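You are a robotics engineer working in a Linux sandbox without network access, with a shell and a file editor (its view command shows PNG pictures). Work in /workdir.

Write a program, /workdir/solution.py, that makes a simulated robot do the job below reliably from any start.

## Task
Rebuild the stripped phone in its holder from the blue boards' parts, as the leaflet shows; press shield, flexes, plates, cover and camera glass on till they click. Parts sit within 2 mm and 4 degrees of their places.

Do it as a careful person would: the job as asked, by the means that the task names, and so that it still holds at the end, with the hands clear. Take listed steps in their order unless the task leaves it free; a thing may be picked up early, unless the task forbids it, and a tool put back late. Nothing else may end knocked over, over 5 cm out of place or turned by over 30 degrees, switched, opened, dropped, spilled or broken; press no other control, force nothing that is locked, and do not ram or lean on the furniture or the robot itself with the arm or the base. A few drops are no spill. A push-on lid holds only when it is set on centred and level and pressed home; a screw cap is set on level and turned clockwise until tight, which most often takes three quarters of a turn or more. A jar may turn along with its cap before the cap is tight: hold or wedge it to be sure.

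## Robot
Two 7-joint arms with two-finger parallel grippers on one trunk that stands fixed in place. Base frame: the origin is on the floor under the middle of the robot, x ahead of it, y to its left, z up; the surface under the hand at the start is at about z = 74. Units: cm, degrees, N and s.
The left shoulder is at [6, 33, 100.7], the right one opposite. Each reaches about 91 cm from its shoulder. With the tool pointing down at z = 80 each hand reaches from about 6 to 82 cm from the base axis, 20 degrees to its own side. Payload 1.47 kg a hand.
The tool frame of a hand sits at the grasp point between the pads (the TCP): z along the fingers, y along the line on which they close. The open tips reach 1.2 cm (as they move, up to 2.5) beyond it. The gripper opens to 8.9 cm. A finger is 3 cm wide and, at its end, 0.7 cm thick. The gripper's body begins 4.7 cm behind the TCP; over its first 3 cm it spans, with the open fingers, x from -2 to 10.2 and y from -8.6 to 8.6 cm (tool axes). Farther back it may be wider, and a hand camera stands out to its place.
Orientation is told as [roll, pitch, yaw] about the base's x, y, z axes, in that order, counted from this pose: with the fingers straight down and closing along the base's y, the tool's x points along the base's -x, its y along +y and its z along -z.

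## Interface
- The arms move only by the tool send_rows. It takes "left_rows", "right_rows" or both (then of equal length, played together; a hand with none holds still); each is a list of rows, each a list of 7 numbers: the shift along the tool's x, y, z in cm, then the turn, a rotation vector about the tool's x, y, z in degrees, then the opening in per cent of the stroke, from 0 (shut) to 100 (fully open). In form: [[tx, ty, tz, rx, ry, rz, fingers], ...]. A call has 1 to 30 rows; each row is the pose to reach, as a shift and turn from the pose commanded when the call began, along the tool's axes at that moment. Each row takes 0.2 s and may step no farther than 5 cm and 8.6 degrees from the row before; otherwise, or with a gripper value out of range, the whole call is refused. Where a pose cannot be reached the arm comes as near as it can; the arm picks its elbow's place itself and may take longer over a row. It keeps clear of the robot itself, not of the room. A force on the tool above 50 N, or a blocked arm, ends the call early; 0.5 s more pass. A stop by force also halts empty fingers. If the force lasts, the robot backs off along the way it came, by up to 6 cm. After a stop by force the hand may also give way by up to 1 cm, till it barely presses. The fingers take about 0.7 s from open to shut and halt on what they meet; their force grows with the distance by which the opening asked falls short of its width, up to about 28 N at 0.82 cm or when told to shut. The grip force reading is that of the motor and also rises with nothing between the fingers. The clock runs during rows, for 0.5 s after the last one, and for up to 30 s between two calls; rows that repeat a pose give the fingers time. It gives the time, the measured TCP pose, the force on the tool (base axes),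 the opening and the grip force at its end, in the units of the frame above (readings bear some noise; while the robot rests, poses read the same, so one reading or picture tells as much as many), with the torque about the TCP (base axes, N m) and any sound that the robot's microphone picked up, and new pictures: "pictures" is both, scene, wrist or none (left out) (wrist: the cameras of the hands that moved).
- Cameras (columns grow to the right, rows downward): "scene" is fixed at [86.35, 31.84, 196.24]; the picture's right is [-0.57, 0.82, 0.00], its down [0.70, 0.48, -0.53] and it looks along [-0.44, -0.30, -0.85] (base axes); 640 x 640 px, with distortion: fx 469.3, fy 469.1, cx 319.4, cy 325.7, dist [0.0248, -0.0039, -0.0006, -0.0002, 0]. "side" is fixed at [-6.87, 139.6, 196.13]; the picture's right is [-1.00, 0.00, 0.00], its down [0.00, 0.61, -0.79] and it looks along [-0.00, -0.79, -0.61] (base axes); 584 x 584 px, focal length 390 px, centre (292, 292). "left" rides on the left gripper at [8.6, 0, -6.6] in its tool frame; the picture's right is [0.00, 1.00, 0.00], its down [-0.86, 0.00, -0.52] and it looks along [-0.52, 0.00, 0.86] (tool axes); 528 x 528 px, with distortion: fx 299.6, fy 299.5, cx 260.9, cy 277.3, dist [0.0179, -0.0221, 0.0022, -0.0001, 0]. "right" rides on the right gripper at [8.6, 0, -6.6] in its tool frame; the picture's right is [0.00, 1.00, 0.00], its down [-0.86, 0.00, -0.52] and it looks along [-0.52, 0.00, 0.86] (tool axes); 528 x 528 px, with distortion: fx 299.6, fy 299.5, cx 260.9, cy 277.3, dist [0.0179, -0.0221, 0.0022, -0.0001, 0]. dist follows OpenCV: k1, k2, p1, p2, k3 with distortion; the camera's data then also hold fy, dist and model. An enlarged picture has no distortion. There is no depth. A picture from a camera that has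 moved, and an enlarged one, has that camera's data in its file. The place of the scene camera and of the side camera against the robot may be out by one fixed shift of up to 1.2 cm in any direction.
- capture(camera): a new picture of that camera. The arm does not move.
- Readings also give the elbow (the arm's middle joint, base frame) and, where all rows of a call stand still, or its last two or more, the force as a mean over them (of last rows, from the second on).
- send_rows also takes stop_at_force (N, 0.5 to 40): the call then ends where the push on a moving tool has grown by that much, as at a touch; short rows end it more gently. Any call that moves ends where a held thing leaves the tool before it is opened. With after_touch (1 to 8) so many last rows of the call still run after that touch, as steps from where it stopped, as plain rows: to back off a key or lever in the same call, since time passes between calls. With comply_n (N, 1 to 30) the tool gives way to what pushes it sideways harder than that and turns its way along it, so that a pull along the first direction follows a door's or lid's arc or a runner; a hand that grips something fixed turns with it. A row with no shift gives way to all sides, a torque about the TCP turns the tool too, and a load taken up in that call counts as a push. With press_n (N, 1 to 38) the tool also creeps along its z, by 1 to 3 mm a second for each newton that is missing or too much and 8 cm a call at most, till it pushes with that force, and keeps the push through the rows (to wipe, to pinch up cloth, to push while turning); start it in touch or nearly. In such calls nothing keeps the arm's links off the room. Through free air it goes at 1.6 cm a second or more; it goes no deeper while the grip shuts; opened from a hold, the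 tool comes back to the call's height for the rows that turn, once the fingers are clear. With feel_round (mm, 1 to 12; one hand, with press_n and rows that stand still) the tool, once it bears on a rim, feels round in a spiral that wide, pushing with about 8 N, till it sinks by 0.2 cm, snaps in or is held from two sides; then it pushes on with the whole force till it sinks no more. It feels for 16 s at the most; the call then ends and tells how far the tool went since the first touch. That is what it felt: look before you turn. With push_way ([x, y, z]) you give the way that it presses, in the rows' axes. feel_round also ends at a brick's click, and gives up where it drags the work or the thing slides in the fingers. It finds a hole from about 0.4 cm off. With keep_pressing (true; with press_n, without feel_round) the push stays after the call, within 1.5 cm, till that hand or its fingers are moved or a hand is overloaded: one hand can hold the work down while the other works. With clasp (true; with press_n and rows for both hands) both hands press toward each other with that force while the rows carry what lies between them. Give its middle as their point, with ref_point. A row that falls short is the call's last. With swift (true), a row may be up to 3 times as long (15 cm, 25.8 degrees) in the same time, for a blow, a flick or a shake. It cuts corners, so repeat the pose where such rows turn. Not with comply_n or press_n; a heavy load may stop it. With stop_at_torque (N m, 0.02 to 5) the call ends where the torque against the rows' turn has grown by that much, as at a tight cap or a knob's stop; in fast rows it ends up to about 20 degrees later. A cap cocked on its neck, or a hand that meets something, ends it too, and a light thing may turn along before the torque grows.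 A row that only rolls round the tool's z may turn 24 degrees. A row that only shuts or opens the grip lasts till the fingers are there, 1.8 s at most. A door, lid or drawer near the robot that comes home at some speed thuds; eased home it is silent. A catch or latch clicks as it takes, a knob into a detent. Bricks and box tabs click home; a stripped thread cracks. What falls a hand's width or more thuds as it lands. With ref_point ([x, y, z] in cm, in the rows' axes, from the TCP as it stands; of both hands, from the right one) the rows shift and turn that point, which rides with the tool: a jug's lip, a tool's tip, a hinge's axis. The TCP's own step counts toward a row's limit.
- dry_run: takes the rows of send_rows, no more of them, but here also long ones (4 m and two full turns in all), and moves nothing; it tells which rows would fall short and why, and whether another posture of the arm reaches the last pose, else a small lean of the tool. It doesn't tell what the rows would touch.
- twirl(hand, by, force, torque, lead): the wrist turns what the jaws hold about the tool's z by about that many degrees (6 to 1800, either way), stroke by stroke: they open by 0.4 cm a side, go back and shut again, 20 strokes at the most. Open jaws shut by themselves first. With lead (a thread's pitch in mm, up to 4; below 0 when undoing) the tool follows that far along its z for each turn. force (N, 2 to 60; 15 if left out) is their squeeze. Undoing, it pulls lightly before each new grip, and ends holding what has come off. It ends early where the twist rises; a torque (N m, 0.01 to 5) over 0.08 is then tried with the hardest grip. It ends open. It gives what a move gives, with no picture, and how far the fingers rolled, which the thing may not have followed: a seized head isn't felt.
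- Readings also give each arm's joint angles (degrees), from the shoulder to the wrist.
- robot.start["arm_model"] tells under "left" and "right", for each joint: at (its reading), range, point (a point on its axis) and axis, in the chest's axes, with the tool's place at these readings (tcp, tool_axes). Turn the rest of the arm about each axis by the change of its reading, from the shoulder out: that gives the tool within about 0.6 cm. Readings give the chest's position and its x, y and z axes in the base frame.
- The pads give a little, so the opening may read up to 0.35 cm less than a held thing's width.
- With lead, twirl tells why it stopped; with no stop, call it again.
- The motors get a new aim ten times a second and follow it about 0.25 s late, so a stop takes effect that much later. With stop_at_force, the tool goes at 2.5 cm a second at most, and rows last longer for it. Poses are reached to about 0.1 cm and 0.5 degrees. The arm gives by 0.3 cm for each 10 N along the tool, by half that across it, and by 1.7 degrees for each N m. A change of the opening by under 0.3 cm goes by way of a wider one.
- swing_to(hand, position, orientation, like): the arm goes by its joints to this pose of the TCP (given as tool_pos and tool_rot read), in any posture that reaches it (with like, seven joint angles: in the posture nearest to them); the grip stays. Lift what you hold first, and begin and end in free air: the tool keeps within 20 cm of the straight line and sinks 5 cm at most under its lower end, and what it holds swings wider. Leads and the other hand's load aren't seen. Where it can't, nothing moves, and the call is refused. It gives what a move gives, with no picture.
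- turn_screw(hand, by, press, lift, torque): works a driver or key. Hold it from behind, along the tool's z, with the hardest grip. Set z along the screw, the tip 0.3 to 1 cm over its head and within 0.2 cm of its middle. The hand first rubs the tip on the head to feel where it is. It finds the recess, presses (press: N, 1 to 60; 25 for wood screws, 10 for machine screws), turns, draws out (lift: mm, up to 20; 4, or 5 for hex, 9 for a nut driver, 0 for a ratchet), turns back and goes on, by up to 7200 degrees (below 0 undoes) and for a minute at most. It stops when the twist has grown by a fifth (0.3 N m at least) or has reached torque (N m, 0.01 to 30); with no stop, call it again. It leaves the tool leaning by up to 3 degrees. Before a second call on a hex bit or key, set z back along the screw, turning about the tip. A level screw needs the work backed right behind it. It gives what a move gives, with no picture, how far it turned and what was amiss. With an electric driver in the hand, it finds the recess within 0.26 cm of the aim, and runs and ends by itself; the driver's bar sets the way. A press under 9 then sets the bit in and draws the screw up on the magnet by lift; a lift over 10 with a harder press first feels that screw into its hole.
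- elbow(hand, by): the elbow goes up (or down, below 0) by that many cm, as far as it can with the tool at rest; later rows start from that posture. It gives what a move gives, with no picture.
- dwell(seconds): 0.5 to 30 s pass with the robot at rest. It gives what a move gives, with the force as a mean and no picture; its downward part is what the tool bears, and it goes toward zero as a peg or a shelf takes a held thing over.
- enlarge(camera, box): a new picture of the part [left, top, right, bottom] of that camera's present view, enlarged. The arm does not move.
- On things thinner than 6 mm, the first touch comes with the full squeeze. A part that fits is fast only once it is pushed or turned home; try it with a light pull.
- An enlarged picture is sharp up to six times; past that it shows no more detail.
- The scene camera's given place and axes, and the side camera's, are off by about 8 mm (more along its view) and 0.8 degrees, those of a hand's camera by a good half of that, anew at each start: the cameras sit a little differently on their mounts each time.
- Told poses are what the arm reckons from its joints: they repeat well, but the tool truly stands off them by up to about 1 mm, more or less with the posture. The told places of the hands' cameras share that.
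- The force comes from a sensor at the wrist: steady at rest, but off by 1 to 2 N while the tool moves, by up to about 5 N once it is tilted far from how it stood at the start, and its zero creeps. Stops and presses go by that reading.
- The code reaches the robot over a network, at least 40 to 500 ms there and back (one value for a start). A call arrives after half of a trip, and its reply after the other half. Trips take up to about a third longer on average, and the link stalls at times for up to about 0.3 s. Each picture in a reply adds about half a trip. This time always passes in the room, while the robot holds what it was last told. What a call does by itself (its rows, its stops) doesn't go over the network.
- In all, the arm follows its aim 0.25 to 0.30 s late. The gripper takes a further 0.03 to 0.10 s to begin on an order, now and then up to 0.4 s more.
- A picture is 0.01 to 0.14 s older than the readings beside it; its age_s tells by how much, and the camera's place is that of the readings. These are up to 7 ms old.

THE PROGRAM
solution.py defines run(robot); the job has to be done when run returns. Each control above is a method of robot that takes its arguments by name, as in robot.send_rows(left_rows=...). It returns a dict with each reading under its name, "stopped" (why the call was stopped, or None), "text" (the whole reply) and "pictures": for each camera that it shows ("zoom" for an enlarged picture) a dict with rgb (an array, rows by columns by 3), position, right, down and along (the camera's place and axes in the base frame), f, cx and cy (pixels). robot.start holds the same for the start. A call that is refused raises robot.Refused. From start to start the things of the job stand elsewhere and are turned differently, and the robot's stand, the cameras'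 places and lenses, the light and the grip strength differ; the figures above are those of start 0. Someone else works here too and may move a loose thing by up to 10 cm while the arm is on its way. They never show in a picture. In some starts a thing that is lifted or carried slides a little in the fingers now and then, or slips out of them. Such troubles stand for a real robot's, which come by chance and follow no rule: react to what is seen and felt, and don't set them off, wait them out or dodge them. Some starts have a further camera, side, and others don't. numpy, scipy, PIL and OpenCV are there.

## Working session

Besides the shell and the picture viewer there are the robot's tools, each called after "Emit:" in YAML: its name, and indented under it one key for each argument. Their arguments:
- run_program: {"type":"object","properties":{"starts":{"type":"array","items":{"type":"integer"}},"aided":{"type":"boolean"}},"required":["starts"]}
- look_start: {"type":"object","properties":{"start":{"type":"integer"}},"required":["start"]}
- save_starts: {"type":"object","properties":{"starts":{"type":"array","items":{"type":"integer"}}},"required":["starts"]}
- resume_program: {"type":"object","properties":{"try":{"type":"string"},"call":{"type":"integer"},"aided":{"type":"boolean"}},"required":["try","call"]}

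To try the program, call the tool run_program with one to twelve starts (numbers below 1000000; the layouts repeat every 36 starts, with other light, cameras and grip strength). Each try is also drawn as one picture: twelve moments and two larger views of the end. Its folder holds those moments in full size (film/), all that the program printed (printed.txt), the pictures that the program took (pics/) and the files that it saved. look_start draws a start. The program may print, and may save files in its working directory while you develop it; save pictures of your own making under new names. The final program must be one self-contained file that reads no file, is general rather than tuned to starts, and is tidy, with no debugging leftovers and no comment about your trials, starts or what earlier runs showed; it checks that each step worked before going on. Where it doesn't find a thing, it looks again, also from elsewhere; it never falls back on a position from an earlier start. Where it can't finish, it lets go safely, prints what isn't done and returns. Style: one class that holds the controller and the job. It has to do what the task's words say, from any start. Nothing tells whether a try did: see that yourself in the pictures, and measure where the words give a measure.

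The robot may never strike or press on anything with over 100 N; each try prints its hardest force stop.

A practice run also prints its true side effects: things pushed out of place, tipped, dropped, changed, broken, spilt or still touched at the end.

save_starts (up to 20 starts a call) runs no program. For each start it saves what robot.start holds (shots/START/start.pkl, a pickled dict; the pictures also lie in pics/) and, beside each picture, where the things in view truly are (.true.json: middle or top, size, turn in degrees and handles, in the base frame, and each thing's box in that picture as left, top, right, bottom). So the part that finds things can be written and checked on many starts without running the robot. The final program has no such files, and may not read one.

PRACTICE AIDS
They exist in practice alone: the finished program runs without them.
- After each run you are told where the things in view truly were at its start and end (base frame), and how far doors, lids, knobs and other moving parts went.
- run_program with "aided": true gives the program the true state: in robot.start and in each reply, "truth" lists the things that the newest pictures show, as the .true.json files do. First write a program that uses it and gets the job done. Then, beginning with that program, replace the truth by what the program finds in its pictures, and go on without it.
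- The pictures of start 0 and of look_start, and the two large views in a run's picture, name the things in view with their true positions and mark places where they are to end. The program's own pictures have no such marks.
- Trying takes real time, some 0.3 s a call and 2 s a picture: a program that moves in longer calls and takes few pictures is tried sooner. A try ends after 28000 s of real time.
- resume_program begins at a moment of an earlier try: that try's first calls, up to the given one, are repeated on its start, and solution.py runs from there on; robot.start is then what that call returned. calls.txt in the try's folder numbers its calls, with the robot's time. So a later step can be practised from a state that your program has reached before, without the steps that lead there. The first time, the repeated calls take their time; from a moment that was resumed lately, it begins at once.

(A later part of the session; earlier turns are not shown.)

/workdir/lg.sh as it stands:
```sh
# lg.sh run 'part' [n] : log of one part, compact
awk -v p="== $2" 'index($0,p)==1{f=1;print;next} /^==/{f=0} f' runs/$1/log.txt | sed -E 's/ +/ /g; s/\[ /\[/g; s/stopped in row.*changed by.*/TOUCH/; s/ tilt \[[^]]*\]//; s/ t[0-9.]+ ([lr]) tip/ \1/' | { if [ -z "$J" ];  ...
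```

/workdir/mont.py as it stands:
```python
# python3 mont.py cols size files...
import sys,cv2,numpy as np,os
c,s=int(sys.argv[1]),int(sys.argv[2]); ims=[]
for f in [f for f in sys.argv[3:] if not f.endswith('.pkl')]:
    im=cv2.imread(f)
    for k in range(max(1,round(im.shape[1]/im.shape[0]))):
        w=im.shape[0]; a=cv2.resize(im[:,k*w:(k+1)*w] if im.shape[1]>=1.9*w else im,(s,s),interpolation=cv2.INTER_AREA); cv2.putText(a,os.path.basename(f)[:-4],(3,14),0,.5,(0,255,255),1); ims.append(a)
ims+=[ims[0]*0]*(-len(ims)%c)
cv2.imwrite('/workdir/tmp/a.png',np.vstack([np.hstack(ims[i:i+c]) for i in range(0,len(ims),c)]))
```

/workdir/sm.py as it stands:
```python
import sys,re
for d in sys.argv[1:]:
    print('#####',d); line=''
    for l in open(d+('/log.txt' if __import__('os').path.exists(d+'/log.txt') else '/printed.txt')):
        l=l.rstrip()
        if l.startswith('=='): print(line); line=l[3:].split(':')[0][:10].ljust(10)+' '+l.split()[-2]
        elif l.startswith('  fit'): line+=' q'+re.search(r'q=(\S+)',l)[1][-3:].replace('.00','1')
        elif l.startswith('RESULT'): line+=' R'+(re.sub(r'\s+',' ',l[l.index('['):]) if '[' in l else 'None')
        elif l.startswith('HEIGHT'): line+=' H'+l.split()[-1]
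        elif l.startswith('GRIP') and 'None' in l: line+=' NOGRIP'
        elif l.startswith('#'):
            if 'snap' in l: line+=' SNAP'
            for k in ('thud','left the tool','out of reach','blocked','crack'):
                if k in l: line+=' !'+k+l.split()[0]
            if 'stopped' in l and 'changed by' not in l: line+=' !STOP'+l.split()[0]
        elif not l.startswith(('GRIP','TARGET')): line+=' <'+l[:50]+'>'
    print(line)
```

```bash
cd /workdir; python3 sm.py runs/028_* | grep -E "#####|SLIDE|!|NOGRIP|None|SEEK" | sed -E 's/ q[0-9.]+//g; s/<SLIDE[^>]*>/S/g; s/<SEEK[^>]*>/SEEK/g' | cut -c1-330; sed -E 's/ +/ /g; s/\[ /\[/g; s/ E \[.*J \[[^]]*\]//; s/stopped in row.*changed by.*/TOUCH/; s/ tilt \[[^]]*\]//' runs/028_start64/log.txt | sed -n '1,75p' | cut -c1-150
```

```text
##### runs/028_start64
main board 39 !STOP#45 R[ 0.018 -0.305 -0.808] S H0.506 R[ 0.113 0.166 -0.957] S H0.463 R[ 0.098 -0.059 -1.224] S H0.29 R[-0.01 -0.043 0.103] H0.25 S H0.239 H0.239 !STOP#103 !left the tool#106 !STOP#106 NOGRIP H-0.018 R[-0.119 0.363 0.124] S H0.349 R[ 0.034 -0.057 0.057] H0.21 S H0.21 R[-0.077 0.178 0.249] S H0.38 R[ 0.034 -0.05
##### runs/028_start65
main board 39 !STOP#45 R[-0.005 0.005 0.117] H0.092
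dock board 62 !STOP#69 R[ 0. -0.002 -1.145] H0.005
front came 85 !STOP#92 R[ 0.043 -0.014 0.291] H0.112
ear speake 109 <REFUSED swing_to it found no way there; nothing mo> !STOP#114 R[-0.02 0.014 0.824] H0.135 S H0.145 R[ 0.033 -0.056 0.807] H0.125
wide camer 143 !STOP#149 R[0.029 0.001 0.176] H0.105
main camer 166 !STOP#172 R[ 0.018 0.057 -0.154] H0.124
coin motor 188 !STOP#195 R[-0.017 0. 0. ] H0.037
headphone  211 !STOP#217 R[-0.014 -0.004 -0.381] H0.027
speaker bo 233 !STOP#239 R[ 0. 0.029 -0.416] H0.032
battery    255 !STOP#261 R[ 0.048 0.071 -0.303] S H-0.0 R[ 0.003 -0.064 0.044] H0.037
chip shiel 285 !STOP#292 R[ 0.01 0.008 -0.192] SNAP H0.135
charging c 310 !STOP#317 R[0.068 0.021 0.299] H0.055
battery fl 333 !STOP#339 R[-0.043 0.02 0.852] SNAP H0.042
long flex  356 !STOP#362 R[0.008 0.024 0.6 ] H0.023 SNAP H0.043
dock plate 385 !STOP#392 R[-0.019 -0.025 1.657] SNAP H-0.019
board plat 416 !STOP#422 R[ 0.039 -0.047 -0.104] SNAP H0.081
charging c 439 R[0.094 0.047 0.608] S H-0.004 R[-0.042 -0.073 0.641] H0.04
back cover 459 !STOP#465 R[0.02 0.013 0.179] H0.104 SNAP
camera gla 482 !STOP#489 R[0.002 0.002 0.685] SNAP H0.123 <The phone is rebuilt.>
##### runs/028_start66
main board 39 !STOP#45 R[ 0.027 -0.016 -0.158] H0.019
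dock board 61 !STOP#68 R[ 0.002 -0.016 -0.431] H-0.02
front came 84 !STOP#91 R[ 0.025 -0.004 -0.447] H0.009
ear speake 107 !STOP#113 R[-0.004 0.002 0.346] H0.051
wide camer 129 !STOP#135 R[-0.004 0.034 -0.046] H0.036
main camer 151 !STOP#157 R[ 0.048 0.032 -0.036] H0.049
coin motor 173 !STOP#180 R[-0.013 -0.021 0. ] H-0.016
headphone  196 !STOP#202 R[-0.017 0.027 0.652] H-0.014
speaker bo 218 !STOP#224 R[ 0.039 0.023 -0.509] H0.002
battery    240 !STOP#246 R[ 0.034 0.028 -0.113] H-0.02
chip shiel 262 !STOP#269 R[ 0.02 0.038 -0.134] SNAP H0.051
charging c 287 !STOP#294 R[-0.001 0.021 0.006] H0.003
battery fl 310 !STOP#316 R[-0.037 0.014 -0.684] SNAP H0.013
long flex  333 !STOP#339 R[-0.012 0.033 0.44 ] H-0.037 SNAP H-0.012
dock plate 362 !STOP#369 R[-0.044 0.016 0.314] SNAP H-0.02
board plat 386 !STOP#392 R[ 0.03 -0.07 0.175] SNAP H0.035
charging c 409 R[ 0.185 -0.043 1.092] S H0.022 R[ 0.021 -0.034 1.145] H0.013
back cover 429 !STOP#435 R[ 0.098 -0.045 0.36 ] H0.125 SNAP
camera gla 452 !STOP#459 R[-0.021 0.043 1.237] SNAP H0.121 <The phone is rebuilt.>
##### runs/028_start67
main board 39 !STOP#45 R[ 0.015 0.018 -0.367] H-0.005
dock board 61 !STOP#68 R[ 0.016 -0.019 -0.327] H0.038
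front came 84 !STOP#91 R[ 0.036 0.003 -0.132] H0.011
ear speake 107 !STOP#113 R[ 0.026 -0.002 -0.095] H0.028
wide camer 129 !STOP#135 R[ 0.024 0.005 -0.049] H0.052
main camer 151 !STOP#157 R[ 0.031 0.038 -0.199] H0.019
coin motor 173 !STOP#180 R[0.021 0.026 0. ] H-0.01
headphone  196 !STOP#202 R[-0.007 0.026 1.263] H0.014
speaker bo 218 !STOP#224 R[0.02 0.021 0.005] H0.036
battery    240 !STOP#246 R[ 0.053 0.046 -0.291] H-0.006
chip shiel 262 !STOP#269 R[ 0.016 -0.023 -0.171] SNAP H0.073
charging c 286 !STOP#293 R[-0.016 0.038 0.257] H0.007
battery fl 309 !STOP#315 R[ 0.012 0.022 -1.935] SNAP H0.051
long flex  332 !STOP#338 R[0.019 0. 0.36 ] H0.072 H0.002 SNAP
dock plate 362 !STOP#369 R[0.025 0.009 0.489] SNAP H-0.012
board plat 386 !STOP#392 R[ 0.031 -0.058 -0.42 ] SNAP H0.05
back cover 421 !STOP#427 R[ 0.02 -0.056 -0.055] SNAP H0.019
camera gla 444 !STOP#451 R[0.02 0.007 0.046] SNAP H0.057 <The phone is rebuilt.>
##### runs/028_start68
main board 39 !STOP#45 R[ 0.027 -0.017 -0.126] H0.023
dock board 61 !STOP#68 R[-0. -0.006 0.268] H0.026
front came 84 !STOP#91 R[ 0.019 -0.011 -0.555] H0.051
ear speake 107 !STOP#113 R[ 0.022 -0.031 -0.357] H0.053
wide camer 129 !STOP#133 R[-0.015 0.025 0.036] H0.038
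main camer 149 !STOP#155 R[-0.019 0.044 -0.138] H0.063
coin motor 171 !STOP#178 R[-0.021 -0.014 0. ] H0.046
headphone  194 !STOP#200 R[0.002 0.03 0.692] H0.015
speaker bo 216 !STOP#222 R[-0.025 -0.01 0.002] H0.012
battery    238 !STOP#244 R[ 0.058 0.06 -0.448] S H0.012 R[-0.006 -0.015 -0.014] H0.013
chip shiel 268 !STOP#275 R[ 0.021 -0.025 -0.049] SNAP H0.08
charging c 292 !STOP#299 R[ 0.045 -0.017 0.503] H0.036
battery fl 315 !STOP#321 SNAP R[ 0.007 -0.005 -0.157] H0.019
long flex  338 !STOP#344 R[0.005 0.055 0.049] H0.011 SNAP H0.013
dock plate 367 !STOP#374 R[-0.034 0.029 0.286] H0.138 SNAP
board plat 391 !STOP#397 R[-0.055 -0.044 0.206] SNAP H0.033
charging c 414 R[ 0.09 -0.01 0.084] S H0.045 R[-0.002 -0.05 0.06 ] H0.037
back cover 434 !STOP#440 R[-0.038 -0.011 0.343] H0.143 SNAP
camera gla 457 !STOP#464 R[ 0.011 -0.014 0.617] H0.199 SNAP <The phone is rebuilt.>
##### runs/028_start69
main board 39 !STOP#45 R[0.024 0.016 0.298] H0.051
dock board 61 !STOP#68 R[ 0.135 -0.003 -1.043] S H0.181 R[-0.023 0.005 0.168] H0.013
front came 92 !STOP#99 R[-0.02 0.007 0.333] H0.05
ear speake 116 !STOP#122 R[0.01 0.005 1.573] H0.074
wide camer 139 !STOP#145 R[0.006 0.034 0.198] H0.041
main camer 161 !STOP#167 R[ 0.003 0.048 -0.026] H0.063
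coin motor 183 !STOP#190 R[-0.015 0.016 0. ] H0.035
headphone  206 !STOP#212 R[ 0.006 -0.007 -0.844] H0.01
speaker bo 228 !STOP#234 R[-0.037 0.011 0.446] H-0.005
battery    250 !STOP#256 R[ 0.046 0.053 -0.285] H0.0
chip shiel 272 !STOP#279 R[ 0.033 0.014 -2.504] SNAP H0.058
charging c 296 !STOP#303 R[ 0.117 -0.01 0.176] S H0.03 R[-0.046 -0.03 0.153] H0.021
battery fl 327 !STOP#333 R[-0.003 -0.011 0.116] SNAP H0.021
long flex  350 !STOP#356 R[ 0.043 0.037 -0.017] H0.02 SNAP H0.051
dock plate 379 !STOP#386 R[-0.049 0.005 0.493] SNAP H-0.011
board plat 403 !STOP#409 R[-0.017 -0.068 0.593] SNAP H0.106
back cover 438 !STOP#444 R[0.001 0.002 0.086] H0.123 SNAP
camera gla 461 !STOP#468 R[-0. -0.055 -0.028] SNAP H0.064 <The phone is rebuilt.>
##### runs/028_start70
main board 39 !STOP#45 R[ 0.019 0.024 -0.26 ] H-0.01
dock board 61 !STOP#68 R[-0.009 -0.003 -1.119] H0.033
front came 84 !STOP#91 R[ 0.009 -0.008 -0.137] H0.025
ear speake 107 !STOP#113 R[ 0.027 0.123 -0.374] S H0.025 R[-0.001 -0.06 -0.059] H0.026
wide camer 137 !STOP#143 R[-0.016 -0.025 0.174] H0.033
main camer 159 !STOP#165 R[ 0.032 -0.058 0.094] H0.043
coin motor 181 !STOP#188 R[-0.004 -0.036 0. ] H0.046
headphone  204 !STOP#210 R[-0.03 -0.005 -0.403] H0.042
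speaker bo 226 !STOP#232 R[ 0.016 -0. 1.559] H0.013
battery    249 !STOP#255 R[0.033 0.045 0.107] H-0.003
chip shiel 271 !STOP#278 R[-0.019 0.002 -0.722] SNAP H0.095
charging c 295 !STOP#302 R[ 0.035 0.127 -0.169] S H0.018 R[-0.072 -0.06 -0.124] H0.009
battery fl 326 !STOP#332 R[-0.049 -0.033 2.581] SNAP H0.014
long flex  349 !STOP#355 R[ 0.006 -0.017 -0.844] H0.069 SNAP H0.033
dock plate 378 !STOP#385 R[-0.04 0.028 1.313] SNAP H0.053
board plat 402 !STOP#408 R[ 0.038 -0.062 0.972] SNAP H0.055
back cover 437 !STOP#443 R[0.034 0.021 0.117] H0.141 SNAP
camera gla 460 !STOP#467 R[ 0.03 -0.044 0.518] SNAP H0.082 <The phone is rebuilt.>
##### runs/028_start71
main board 39 !STOP#45 R[-0.005 0.007 -0.269] H-0.0
dock board 61 !STOP#68 R[-0.004 0.021 -0.042] H-0.009
front came 84 !STOP#91 R[ 0.024 -0.014 0.093] H0.012
ear speake 107 !STOP#113 R[ 0.015 0.013 -0.151] H0.057
wide camer 129 !STOP#135 R[ 0.006 -0.007 -0.022] H0.058
main camer 152 !STOP#158 R[0.013 0.015 0.037] H0.03
coin motor 174 !STOP#181 R[-0.066 0.035 0. ] H0.188 S H0.208 R[-0.017 0.014 0. ] H0.018
headphone  209 !STOP#215 R[-0.001 0.001 -1.054] H0.015
speaker bo 231 !STOP#237 R[-0.01 -0.004 0.191] H0.017
battery    253 !STOP#259 R[0.044 0.062 0.071] H-0.028
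chip shiel 275 !STOP#282 R[ 0.009 0.026 -0.234] SNAP H0.055
charging c 299 !STOP#306 R[ 0.005 -0.01 -0.379] H-0.011
battery fl 322 !STOP#328 R[-0.014 0.007 0.111] H0.06 SNAP
long flex  345 !STOP#351 R[ 0.02 0.008 -0.335] H-0.006 SNAP H0.01
dock plate 374 !STOP#381 R[-0.01 -0.016 -0.037] SNAP H0.021
board plat 398 !STOP#404 R[-0.02 -0.072 0.525] SNAP H0.033
back cover 433 !STOP#439 R[-0.052 -0.023 -0.06 ] SNAP H0.021
camera gla 456 !STOP#463 R[ 0.021 -0.068 2.567] SNAP H0.087 <The phone is rebuilt.>
##### runs/028_start72
main board 39 !STOP#45 R[ 0.024 0.015 -0.04 ] H0.0
dock board 61 !STOP#68 R[-0.009 0.003 -0.996] H-0.008
front came 84 !STOP#91 R[ 0.022 -0.025 0.597] H-0.011
ear speake 107 !STOP#113 R[-0.026 0.02 -0.187] H0.024
wide camer 129 !STOP#135 R[-0.029 0.006 -0.23 ] H0.023
main camer 151 !STOP#157 R[-0.024 -0.03 -1.982] H0.148 S H0.148 R[-0.024 -0.048 -1.229] !out of reach#182 !out of reach#183 H0.116
coin motor 188 !STOP#195 R[-0.024 -0.027 0. ] H0.039
headphone  211 !STOP#217 R[-0.001 -0.037 0.577] H0.014
speaker bo 233 !STOP#239 R[-0.02 -0.024 0.442] H-0.011
battery    255 !STOP#261 R[ 0.044 -0.005 0.18 ] H-0.005
chip shiel 277 !STOP#284 R[ 0.013 -0.011 -1.212] SNAP H0.029
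charging c 301 !STOP#308 R[ 0. -0.007 -0.06 ] H0.005
battery fl 324 !STOP#330 R[-0.08 0.011 1.371] SNAP H0.01
long flex  347 !STOP#353 R[-0.024 0.031 -0.116] H0.043 SNAP H0.016
dock plate 376 !STOP#383 R[-0.021 0.01 1.18 ] SNAP H0.019
board plat 407 !STOP#413 R[-0.035 -0.079 1.835] SNAP H0.023
back cover 442 !STOP#448 R[ 0.008 -0.005 0.299] SNAP H0.021
camera gla 466 !STOP#473 R[ 0.049 -0.008 0.328] SNAP H0.139 <The phone is rebuilt.>
##### runs/028_start73
main board 39 !STOP#45 R[ 0.02 -0.016 -0.442] H0.027
dock board 61 !STOP#68 R[ 0.03 0.006 -0.295] H0.06
front came 84 !STOP#91 R[ 0.033 -0.006 -0.216] H0.038
ear speake 107 !STOP#113 R[ 0.016 -0.029 0.373] H0.051
wide camer 129 !STOP#135 R[ 0.004 -0.007 0.033] H0.067
main camer 151 !STOP#157 R[ 0.009 0.018 -0.24 ] H0.026
coin motor 173 !STOP#180 R[ 0.04 -0.004 0. ] H0.05
headphone  196 !STOP#202 R[ 0.017 0.002 -0.679] H0.045
speaker bo 218 !STOP#224 R[-0.028 -0.02 -0.046] H0.041
battery    240 !STOP#246 R[ 0.063 0.057 -0.213] H0.007
chip shiel 262 !STOP#269 R[0.036 0.005 1.233] SNAP H0.074
charging c 286 !STOP#293 R[-0.035 0.014 -0.005] H0.039
battery fl 309 !STOP#315 R[-0.004 0.069 1.881] SNAP H0.02
long flex  332 !STOP#338 R[ 0.007 0.017 -0.236] H0.069 H0.1 SNAP
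dock plate 361 !STOP#368 R[0.052 0.022 0.365] SNAP H0.008
board plat 385 !STOP#391 R[ 0.003 -0.096 -1.349] SNAP H0.035
charging c 408 R[ 0.083 -0.076 0.605] S H0.044 R[ 0.028 -0.025 0.549] H0.038
back cover 428 !STOP#434 R[ 0.004 -0.071 -0.155] H0.151 SNAP
camera gla 451 !STOP#458 R[-0.003 0.018 0.719] SNAP H0.069 <The phone is rebuilt.>
##### runs/028_start74
main board 39 !STOP#45 R[0.021 0.009 0.023] H0.031
dock board 61 !STOP#68 R[ 0.008 0.01 -0.197] H-0.021
front came 84 !STOP#91 R[-0.008 0.01 -0.818] H0.021
ear speake 107 !STOP#113 R[ 0.03 -0.004 -0.318] H0.055
wide camer 129 !STOP#135 R[ 0.026 -0. 0.01 ] H0.045
main camer 151 !STOP#157 R[0.037 0.022 0.027] H0.025
coin motor 173 !STOP#180 R[ 0.045 -0.021 0. ] H-0.004
headphone  196 !STOP#202 R[-0.006 0.015 0.073] H0.007
speaker bo 218 !STOP#224 R[ 0.039 -0.006 0.576] H0.037
battery    240 !STOP#246 R[ 0.06 0.063 -0.363] S H-0.014 R[-0.003 -0.078 -0.035] H0.021
chip shiel 270 !STOP#277 R[-0.027 -0.021 0.274] SNAP H0.021
charging c 294 !STOP#301 R[ 0.06 0.001 -0.264] H0.01
battery fl 317 !STOP#323 R[ 0.017 -0.041 -0.487] SNAP H0.003
long flex  340 !STOP#346 R[ 0.003 0.016 -0.042] H0.012 H0.157 S H0.134 R[ 0.002 -0.261 0.351] S H0.142 R[0.043 0.04 0.152] H0.118 HNone S HNone R[0.691 0.374 8.474] !STOP#407 NOGRIP R[ 0.635 -0.188 16.579] !STOP#423 R[-0.003 -0.033 1.087] H0.008 SNAP H-0.001
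dock plate 446 !STOP#453 R[ 0.034 -0.029 -0.304] SNAP H-0.001
board plat 470 !STOP#476 R[-0.016 -0.056 0.961] SNAP H0.048
charging c 493 R[ 0.17 -0.004 0.175] S H0.011 R[-0.042 -0.045 0.538] H0.012
back cover 513 !STOP#519 R[ 0.034 -0.042 0.24 ] SNAP H0.021
camera gla 536 !STOP#543 R[-0.065 0.036 -0.011] SNAP H0.072 <The phone is rebuilt.>
##### runs/028_start75
main board 39 !STOP#45 R[ 0.014 0.014 -0.188] H0.016
dock board 61 !STOP#68 R[ 0.021 -0.006 -0.429] H0.014
front came 84 !STOP#91 R[0.011 0.02 0.015] H0.052
ear speake 107 !STOP#113 R[-0.004 -0.009 -1.081] H0.066
wide camer 129 !STOP#135 R[ 0.014 0.04 -0.052] H0.037
main camer 151 !STOP#157 R[ 0.017 0.05 -0.924] H0.047
coin motor 173 !STOP#180 R[ 0.011 -0.005 0. ] H0.03
headphone  196 !STOP#202 R[-0.013 0.009 -1.109] H0.013
speaker bo 218 !STOP#224 R[0.03 0.004 0.33 ] H0.004
battery    240 !STOP#246 R[ 0.043 0.027 -0.037] H0.009
chip shiel 262 !STOP#269 R[0.001 0.011 0.223] SNAP H0.047
charging c 286 !STOP#293 R[-0.017 0.047 0.278] H0.021
battery fl 309 !STOP#315 R[-0.046 0.047 -2.374] SNAP H0.066
long flex  332 !STOP#338 R[-0.042 0.024 0.048] H0.019 SNAP H0.01
dock plate 361 !STOP#368 R[ 0.016 -0.062 0.517] SNAP H0.015
board plat 385 !STOP#391 NOGRIP H0.043 !STOP#406 R[ 0.035 -0.088 1.558] SNAP H0.032
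back cover 435 !STOP#441 R[-0.057 -0.003 -0.263] H0.111 SNAP
camera gla 458 !STOP#465 R[ 0.035 -0.002 0.349] SNAP H0.06 <The phone is rebuilt.>
#1 t4.7 l tip [59.393 18.032 95.889] yaw -89.8 gap 8.88 0.0N F [-0.1, 0.6, 0.2] 
#2 t6.0 l tip [59.832 18.022 95.146] yaw -89.8 gap 6.0 0.1N F [0.0, 0.5, 0.1] 
 fit f001_ q=1.00 d=[0.027 -0.249 0.597 0.028 -0.005 -0.256] at [64.241 17.905 107.171] -89.60
 fit f002_ q=0.96 d=[0.135 0.02 0. 0. 0. -1.072] at [76.029 20.867 74.5 ] -87.07
 fit f003_ q=0.98 d=[0.025 0.029 0. 0. 0. 0.489] at [74.695 3.475 75.65 ] -89.51
#5 t12.9 r tip [59.483 -18.036 95.875] yaw -90.1 gap 8.88 0.0N F [-0.4, 0.0, 0.2] 
#6 t14.3 r tip [59.93 -18.016 95.135] yaw -90.0 gap 6.0 0.2N F [-0.6, 0.0, 0.2] 
 fit f004_ q=0.90 d=[-0.058 0.211 0.013 0.019 0.003 0.167] at [63.824 -17.988 107.802] -90.28
 fit f005_ q=0.96 d=[-0.001 -0.105 0. 0. 0. 0.751] at [66.147 -18.477 74.5 ] -101.25
 fit f006_ q=0.99 d=[-0.005 -0.028 0. 0. 0. 0.022] at [74.306 3.338 75.65 ] -89.98
#9 t18.4 l tip [54.007 30.013 89.996] yaw -90.1 gap 6.0 0.1N F [-0.1, 0.1, -0.1] 
#10 t21.4 r tip [57.028 -16.728 84.481] yaw -101.3 gap 6.0 0.1N F [-0.3, -0.3, 0.3] 
#11 t23.3 r tip [57.362 -16.712 76.137] yaw -101.5 gap 0.96 0.1N F [-0.8, 0.3, 0.1] 
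#12 t24.4 r tip [57.348 -16.685 76.156] yaw -101.3 gap 0.96 0.0N F [-0.3, 0.3, 0.2] 
#13 t27.0 r tip [57.308 -16.675 74.456] yaw -101.3 gap 0.96 0.2N F [-0.4, 0.2, 0.5] TOUCH
#14 t28.3 r tip [57.28 -16.648 76.496] yaw -101.3 gap 0.96 0.1N F [-0.4, 0.6, 0.3] 
#15 t29.9 r tip [57.274 -16.768 84.954] yaw -101.4 gap 0.96 0.0N F [-0.1, 0.0, 0.4] 
#16 t33.2 r tip [74.013 2.517 84.153] yaw -90.0 gap 0.96 0.0N F [0.0, -0.2, 0.0] 
#17 t34.8 r tip [73.983 2.517 77.273] yaw -90.0 gap 0.96 0.1N F [-0.3, 0.1, 0.0] 
#18 t35.9 r tip [73.983 2.507 77.273] yaw -90.0 gap 0.96 0.1N F [-0.6, 0.0, 0.2] 
 fit f007_ q=1.00 d=[-0.066 0.174 -0.043 -0.065 -0.163 -0.072] at [74.479 3.404 75.607] -90.05
#20 t37.6 r tip [74.123 2.587 77.163] yaw -90.0 gap 0.96 0.1N F [-0.5, -0.2, 0.4] 
#21 t38.6 r tip [74.123 2.607 77.193] yaw -90.0 gap 0.96 0.0N F [-0.4, 0.1, 0.3] 
#22 t41.5 r tip [74.183 2.627 75.603] yaw -90.0 gap 0.96 0.1N F [-0.1, 0.6, 1.0] TOUCH
#23 t42.7 r tip [74.143 2.556 77.633] yaw -90.1 gap 0.96 0.0N F [-0.7, -0.3, 0.0] 
#24 t44.3 r tip [74.123 2.587 84.983] yaw -90.0 gap 0.96 0.1N F [-0.6, 0.3, 0.3] 
#25 t46.8 r tip [53.974 -30.029 89.949] yaw -89.9 gap 0.96 0.1N F [-0.2, -0.1, 0.4] 
#26 t49.5 l tip [67.712 20.434 84.442] yaw -87.1 gap 6.0 0.0N F [-0.2, -0.2, 0.4] 
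#27 t51.5 l tip [68.009 20.467 76.075] yaw -87.1 gap 1.05 0.1N F [-0.1, 0.2, 0.4] 
#28 t52.6 l tip [68.029 20.447 76.105] yaw -87.1 gap 1.05 0.0N F [-0.1, 0.3, 0.1] 
#29 t55.3 l tip [68.029 20.477 74.605] yaw -87.1 gap 1.05 0.1N F [0.2, 0.5, 0.8] TOUCH
#30 t56.5 l tip [68.039 20.472 76.585] yaw -87.2 gap 1.05 0.1N F [0.0, 0.1, -0.1] 
#31 t58.1 l tip [68.059 20.465 85.054] yaw -87.2 gap 1.05 0.2N F [-0.1, 0.1, -0.2] 
#32 t62.7 l tip [74.42 2.701 84.195] yaw -89.7 gap 1.05 0.0N F [0.1, 0.4, 0.2] 
#33 t64.3 l tip [74.395 2.669 77.283] yaw -89.8 gap 1.05 0.0N F [-0.1, 0.3, 0.0] 
#34 t65.4 l tip [74.395 2.679 77.283] yaw -89.8 gap 1.05 0.0N F [0.0, 0.4, 0.2] 
 fit f008_ q=1.00 d=[-0.032 -0.243 0.009 0.077 -0.472 -0.367] at [74.452 3.506 75.659] -89.88
#36 t67.0 l tip [74.155 2.704 77.273] yaw -89.7 gap 1.05 0.0N F [-0.1, 0.3, 0.0] 
#37 t68.1 l tip [74.155 2.699 77.283] yaw -89.8 gap 1.05 0.1N F [-0.3, 0.3, -0.1] 
#38 t70.9 l tip [74.155 2.664 75.673] yaw -89.7 gap 1.05 0.1N F [0.1, 0.4, 0.7] TOUCH
#39 t72.1 l tip [74.185 2.701 77.643] yaw -89.7 gap 1.05 0.1N F [-0.1, 0.2, 0.3] 
== main board: state 39 t=72.1
#40 t73.6 l tip [74.115 2.719 85.053] yaw -89.8 gap 1.05 0.1N F [0.1, 0.4, 0.1] 
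#41 t77.4 l tip [72.385 23.637 84.196] yaw -87.2 gap 1.05 0.1N F [-0.1, 0.1, 0.3] 
#42 t79.2 l tip [72.274 23.592 77.02 ] yaw -87.3 gap 3.45 0.0N F [-0.1, 0.2, 0.3] 
#43 t80.2 l tip [72.304 23.732 77.02 ] yaw -87.3 gap 3.45 0.1N F [-0.1, 0.2, 0.1] 
 fit f009_main_board q=0.97 d=[-0.135 0.026 0. 0. 0. -0.11 ] at [71.9 23.795 75.405] -87.18
#45 DRY {'stopped': None, 'text': 'every row is in reach'}
#46 t82.0 l tip [72.314 23.792 76.39 ] yaw -87.3 gap 3.45 0.1N F [-0.3, 0.3, 0.1] 
#47 t83.6 l tip [72.284 23.782 75.34 ] yaw -87.3 gap 3.45 0.1N F [-0.1, 0.4, 0.1] 
#48 t85.2 l tip [72.316 23.783 75.308] yaw -87.3 gap 2.67 13.2N F [-0.1, 0.1, 0.1] 
#49 t86.9 l tip [72.336 23.783 77.268] yaw -87.3 gap 2.67 13.5N F [-0.2, 0.5, 0.0] 
GRIP main board [0.032 0.414 -0.096]
#50 t89.3 l tip [74.127 7.341 76.698] yaw -90.0 gap 2.67 13.1N F [0.0, 0.3, -0.2] 
#51 t90.3 l tip [74.117 7.336 76.698] yaw -90.1 gap 2.67 12.8N F [-0.2, 0.3, -0.1] 
 fit f010_main_board q=0.98 d=[0.001 -0.008 0. -0. -0. 0.078] at [74.144 7.335 76.715] -89.98
 fit f011_main_board q=0.50 d=[0.095 -0.166 0.127 0.009 -0.111 0.025] at [74.286 3.412 75.787] -89.85
TARGET [73.917 7.262 75.89 ]
#54 t92.9 l tip [73.946 7.257 76.181] yaw -90.0 gap 2.67 13.0N F [-0.4, 0.2, 3.6] 
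#55 t93.9 l tip [73.952 7.251 76.18 ] yaw -90.0 gap 2.67 12.9N F [-0.1, 0.2, 2.3] 
#56 t96.3 l tip [73.806 7.256 77.453] yaw -90.1 gap 4.59 0.0N F [0.0, 0.2, 0.1] 
 fit f012_main_board q=0.56 d=[0.106 0.171 0.136 0.031 -0.015 0.194] at [74.623 3.402 75.796] -89.68
 fit f013_main_board q=0.71 d=[0.018 -0.305 -0.002 -0. 0. -0.808] at [73.496 7.228 75.759] -90.49
 fit f014_main_board q=0.74 d=[-0.036 -0.007 -0.04 0. 0. -0.777] at [73.494 7.233 75.722] -90.46
 fit f015_main_board q=0.50 d=[0.001 -0.068 0.055 0. 0. -3.062] at [74.484 7.092 75.817] -89.41
 fit f016_main_board q=0.38 d=[0.059 0.046 0.086 0. 0. -2.917] at [72.348 7.138 75.848] -92.60
 fit f017_main_board q=0.48 d=[0.06 -0.007 -0.098 0. 0. 1.337] at [73.741 8.438 75.664] -91.68
RESULT main board [0.018 -0.305 -0.808]
SLIDE main board
#59 t99.1 l tip [73.477 7.723 76.987] yaw -90.6 gap 0.0 22.7N F [-0.1, 0.2, 0.1] 
#60 t100.2 l tip [73.477 7.723 76.997] yaw -90.6 gap 0.0 22.6N F [0.0, 0.1, 0.1] 
#61 t101.8 l tip [73.457 7.703 76.507] yaw -90.6 gap 0.0 22.2N F [0.3, 0.2, 0.9] TOUCH
HEIGHT main board 0.506
#62 t104.3 l tip [73.817 7.733 76.407] yaw -90.6 gap 0.0 23.0N F [-0.5, 0.9, 1.0] 
#63 t105.7 l tip [73.907 7.733 77.657] yaw -90.6 gap 0.0 22.3N F [-0.3, 0.4, -0.1] 
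```

```bash
cd /workdir && python3 mont.py 2 800 runs/028_start64/f008*.jpg runs/028_start64/f011*.jpg runs/028_start64/f012*.jpg runs/028_start64/f013*.jpg; grep "fit f" runs/028_start64/log.txt | sed -E 's/ +/ /g; s/\[ /\[/g' | grep -E "at \[74\.[0-9]+ 3\.[0-9]+" | cut -c1-130 | head -30
```

```text
 fit f003_ q=0.98 d=[0.025 0.029 0. 0. 0. 0.489] at [74.695 3.475 75.65 ] -89.51
 fit f006_ q=0.99 d=[-0.005 -0.028 0. 0. 0. 0.022] at [74.306 3.338 75.65 ] -89.98
 fit f007_ q=1.00 d=[-0.066 0.174 -0.043 -0.065 -0.163 -0.072] at [74.479 3.404 75.607] -90.05
 fit f008_ q=1.00 d=[-0.032 -0.243 0.009 0.077 -0.472 -0.367] at [74.452 3.506 75.659] -89.88
 fit f011_main_board q=0.50 d=[0.095 -0.166 0.127 0.009 -0.111 0.025] at [74.286 3.412 75.787] -89.85
 fit f012_main_board q=0.56 d=[0.106 0.171 0.136 0.031 -0.015 0.194] at [74.623 3.402 75.796] -89.68
 fit f018_main_board q=0.31 d=[-0.047 -0.138 0.024 -0. 0.014 0.108] at [74.314 3.553 75.683] -89.77
 fit f024_main_board q=0.90 d=[-0.052 0.151 0.325 0.043 -0.011 0.272] at [74.603 3.561 75.985] -89.61
 fit f026_main_board q=0.96 d=[-0.098 0.161 0.319 0.022 -0.081 0.262] at [74.612 3.606 75.977] -89.62
 fit f032_main_board q=0.47 d=[0.053 -0.146 0.117 -0. -0.053 0.144] at [74.306 3.453 75.777] -89.73
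 fit f038_main_board q=0.96 d=[-0.05 0.162 0.328 0.044 -0.012 0.324] at [74.614 3.559 75.987] -89.55
 fit f040_main_board q=0.37 d=[-0.104 -0.13 -0.007 0. 0.037 0.118] at [74.321 3.61 75.651] -89.76
 fit f046_main_board q=0.96 d=[-0.042 0.154 0.336 0.038 -0.031 0.319] at [74.605 3.551 75.996] -89.56
 fit f052_main_board q=0.47 d=[0.182 -0.139 0.065 0.01 -0.041 0.042] at [74.313 3.324 75.726] -89.84
 fit f058_main_board q=0.95 d=[-0.005 0.185 0.315 0.032 0.017 0.352] at [74.636 3.514 75.975] -89.53
 fit f060_main_board q=0.95 d=[-0.046 0.206 0.318 0.003 -0.003 0.395] at [74.657 3.555 75.977] -89.48
 fit f062_main_board q=0.38 d=[0.133 -0.125 0.055 -0.005 -0.061 0.061] at [74.327 3.373 75.716] -89.82
 fit f076_main_board q=0.68 d=[0.078 0.187 0.173 0.01 -0.082 0.066] at [74.638 3.43 75.833] -89.81
 fit f078_main_board q=0.34 d=[-0.007 -0.136 0.078 0.002 0.004 0.065] at [74.315 3.513 75.737] -89.81
 fit f084_main_board q=0.52 d=[0.067 0.178 0.172 0.019 0.045 0.314] at [74.63 3.44 75.832] -89.56
 fit f086_main_board q=0.39 d=[0.151 -0.13 0.043 -0.003 -0.028 0.095] at [74.322 3.355 75.704] -89.78
 fit f100_main_board q=0.69 d=[0.029 0.155 0.187 0.015 -0.068 0.149] at [74.607 3.478 75.847] -89.73
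 fit f102_main_board q=0.91 d=[0.023 0.188 0.309 -0.001 0.038 0.183] at [74.64 3.486 75.969] -89.70
 fit f104_main_board q=0.95 d=[-0.036 0.194 0.324 0.012 -0.006 0.261] at [74.645 3.545 75.983] -89.62
 fit f106_main_board q=0.97 d=[-0.034 0.186 0.32 -0. -0.045 0.228] at [74.637 3.543 75.98 ] -89.65
```

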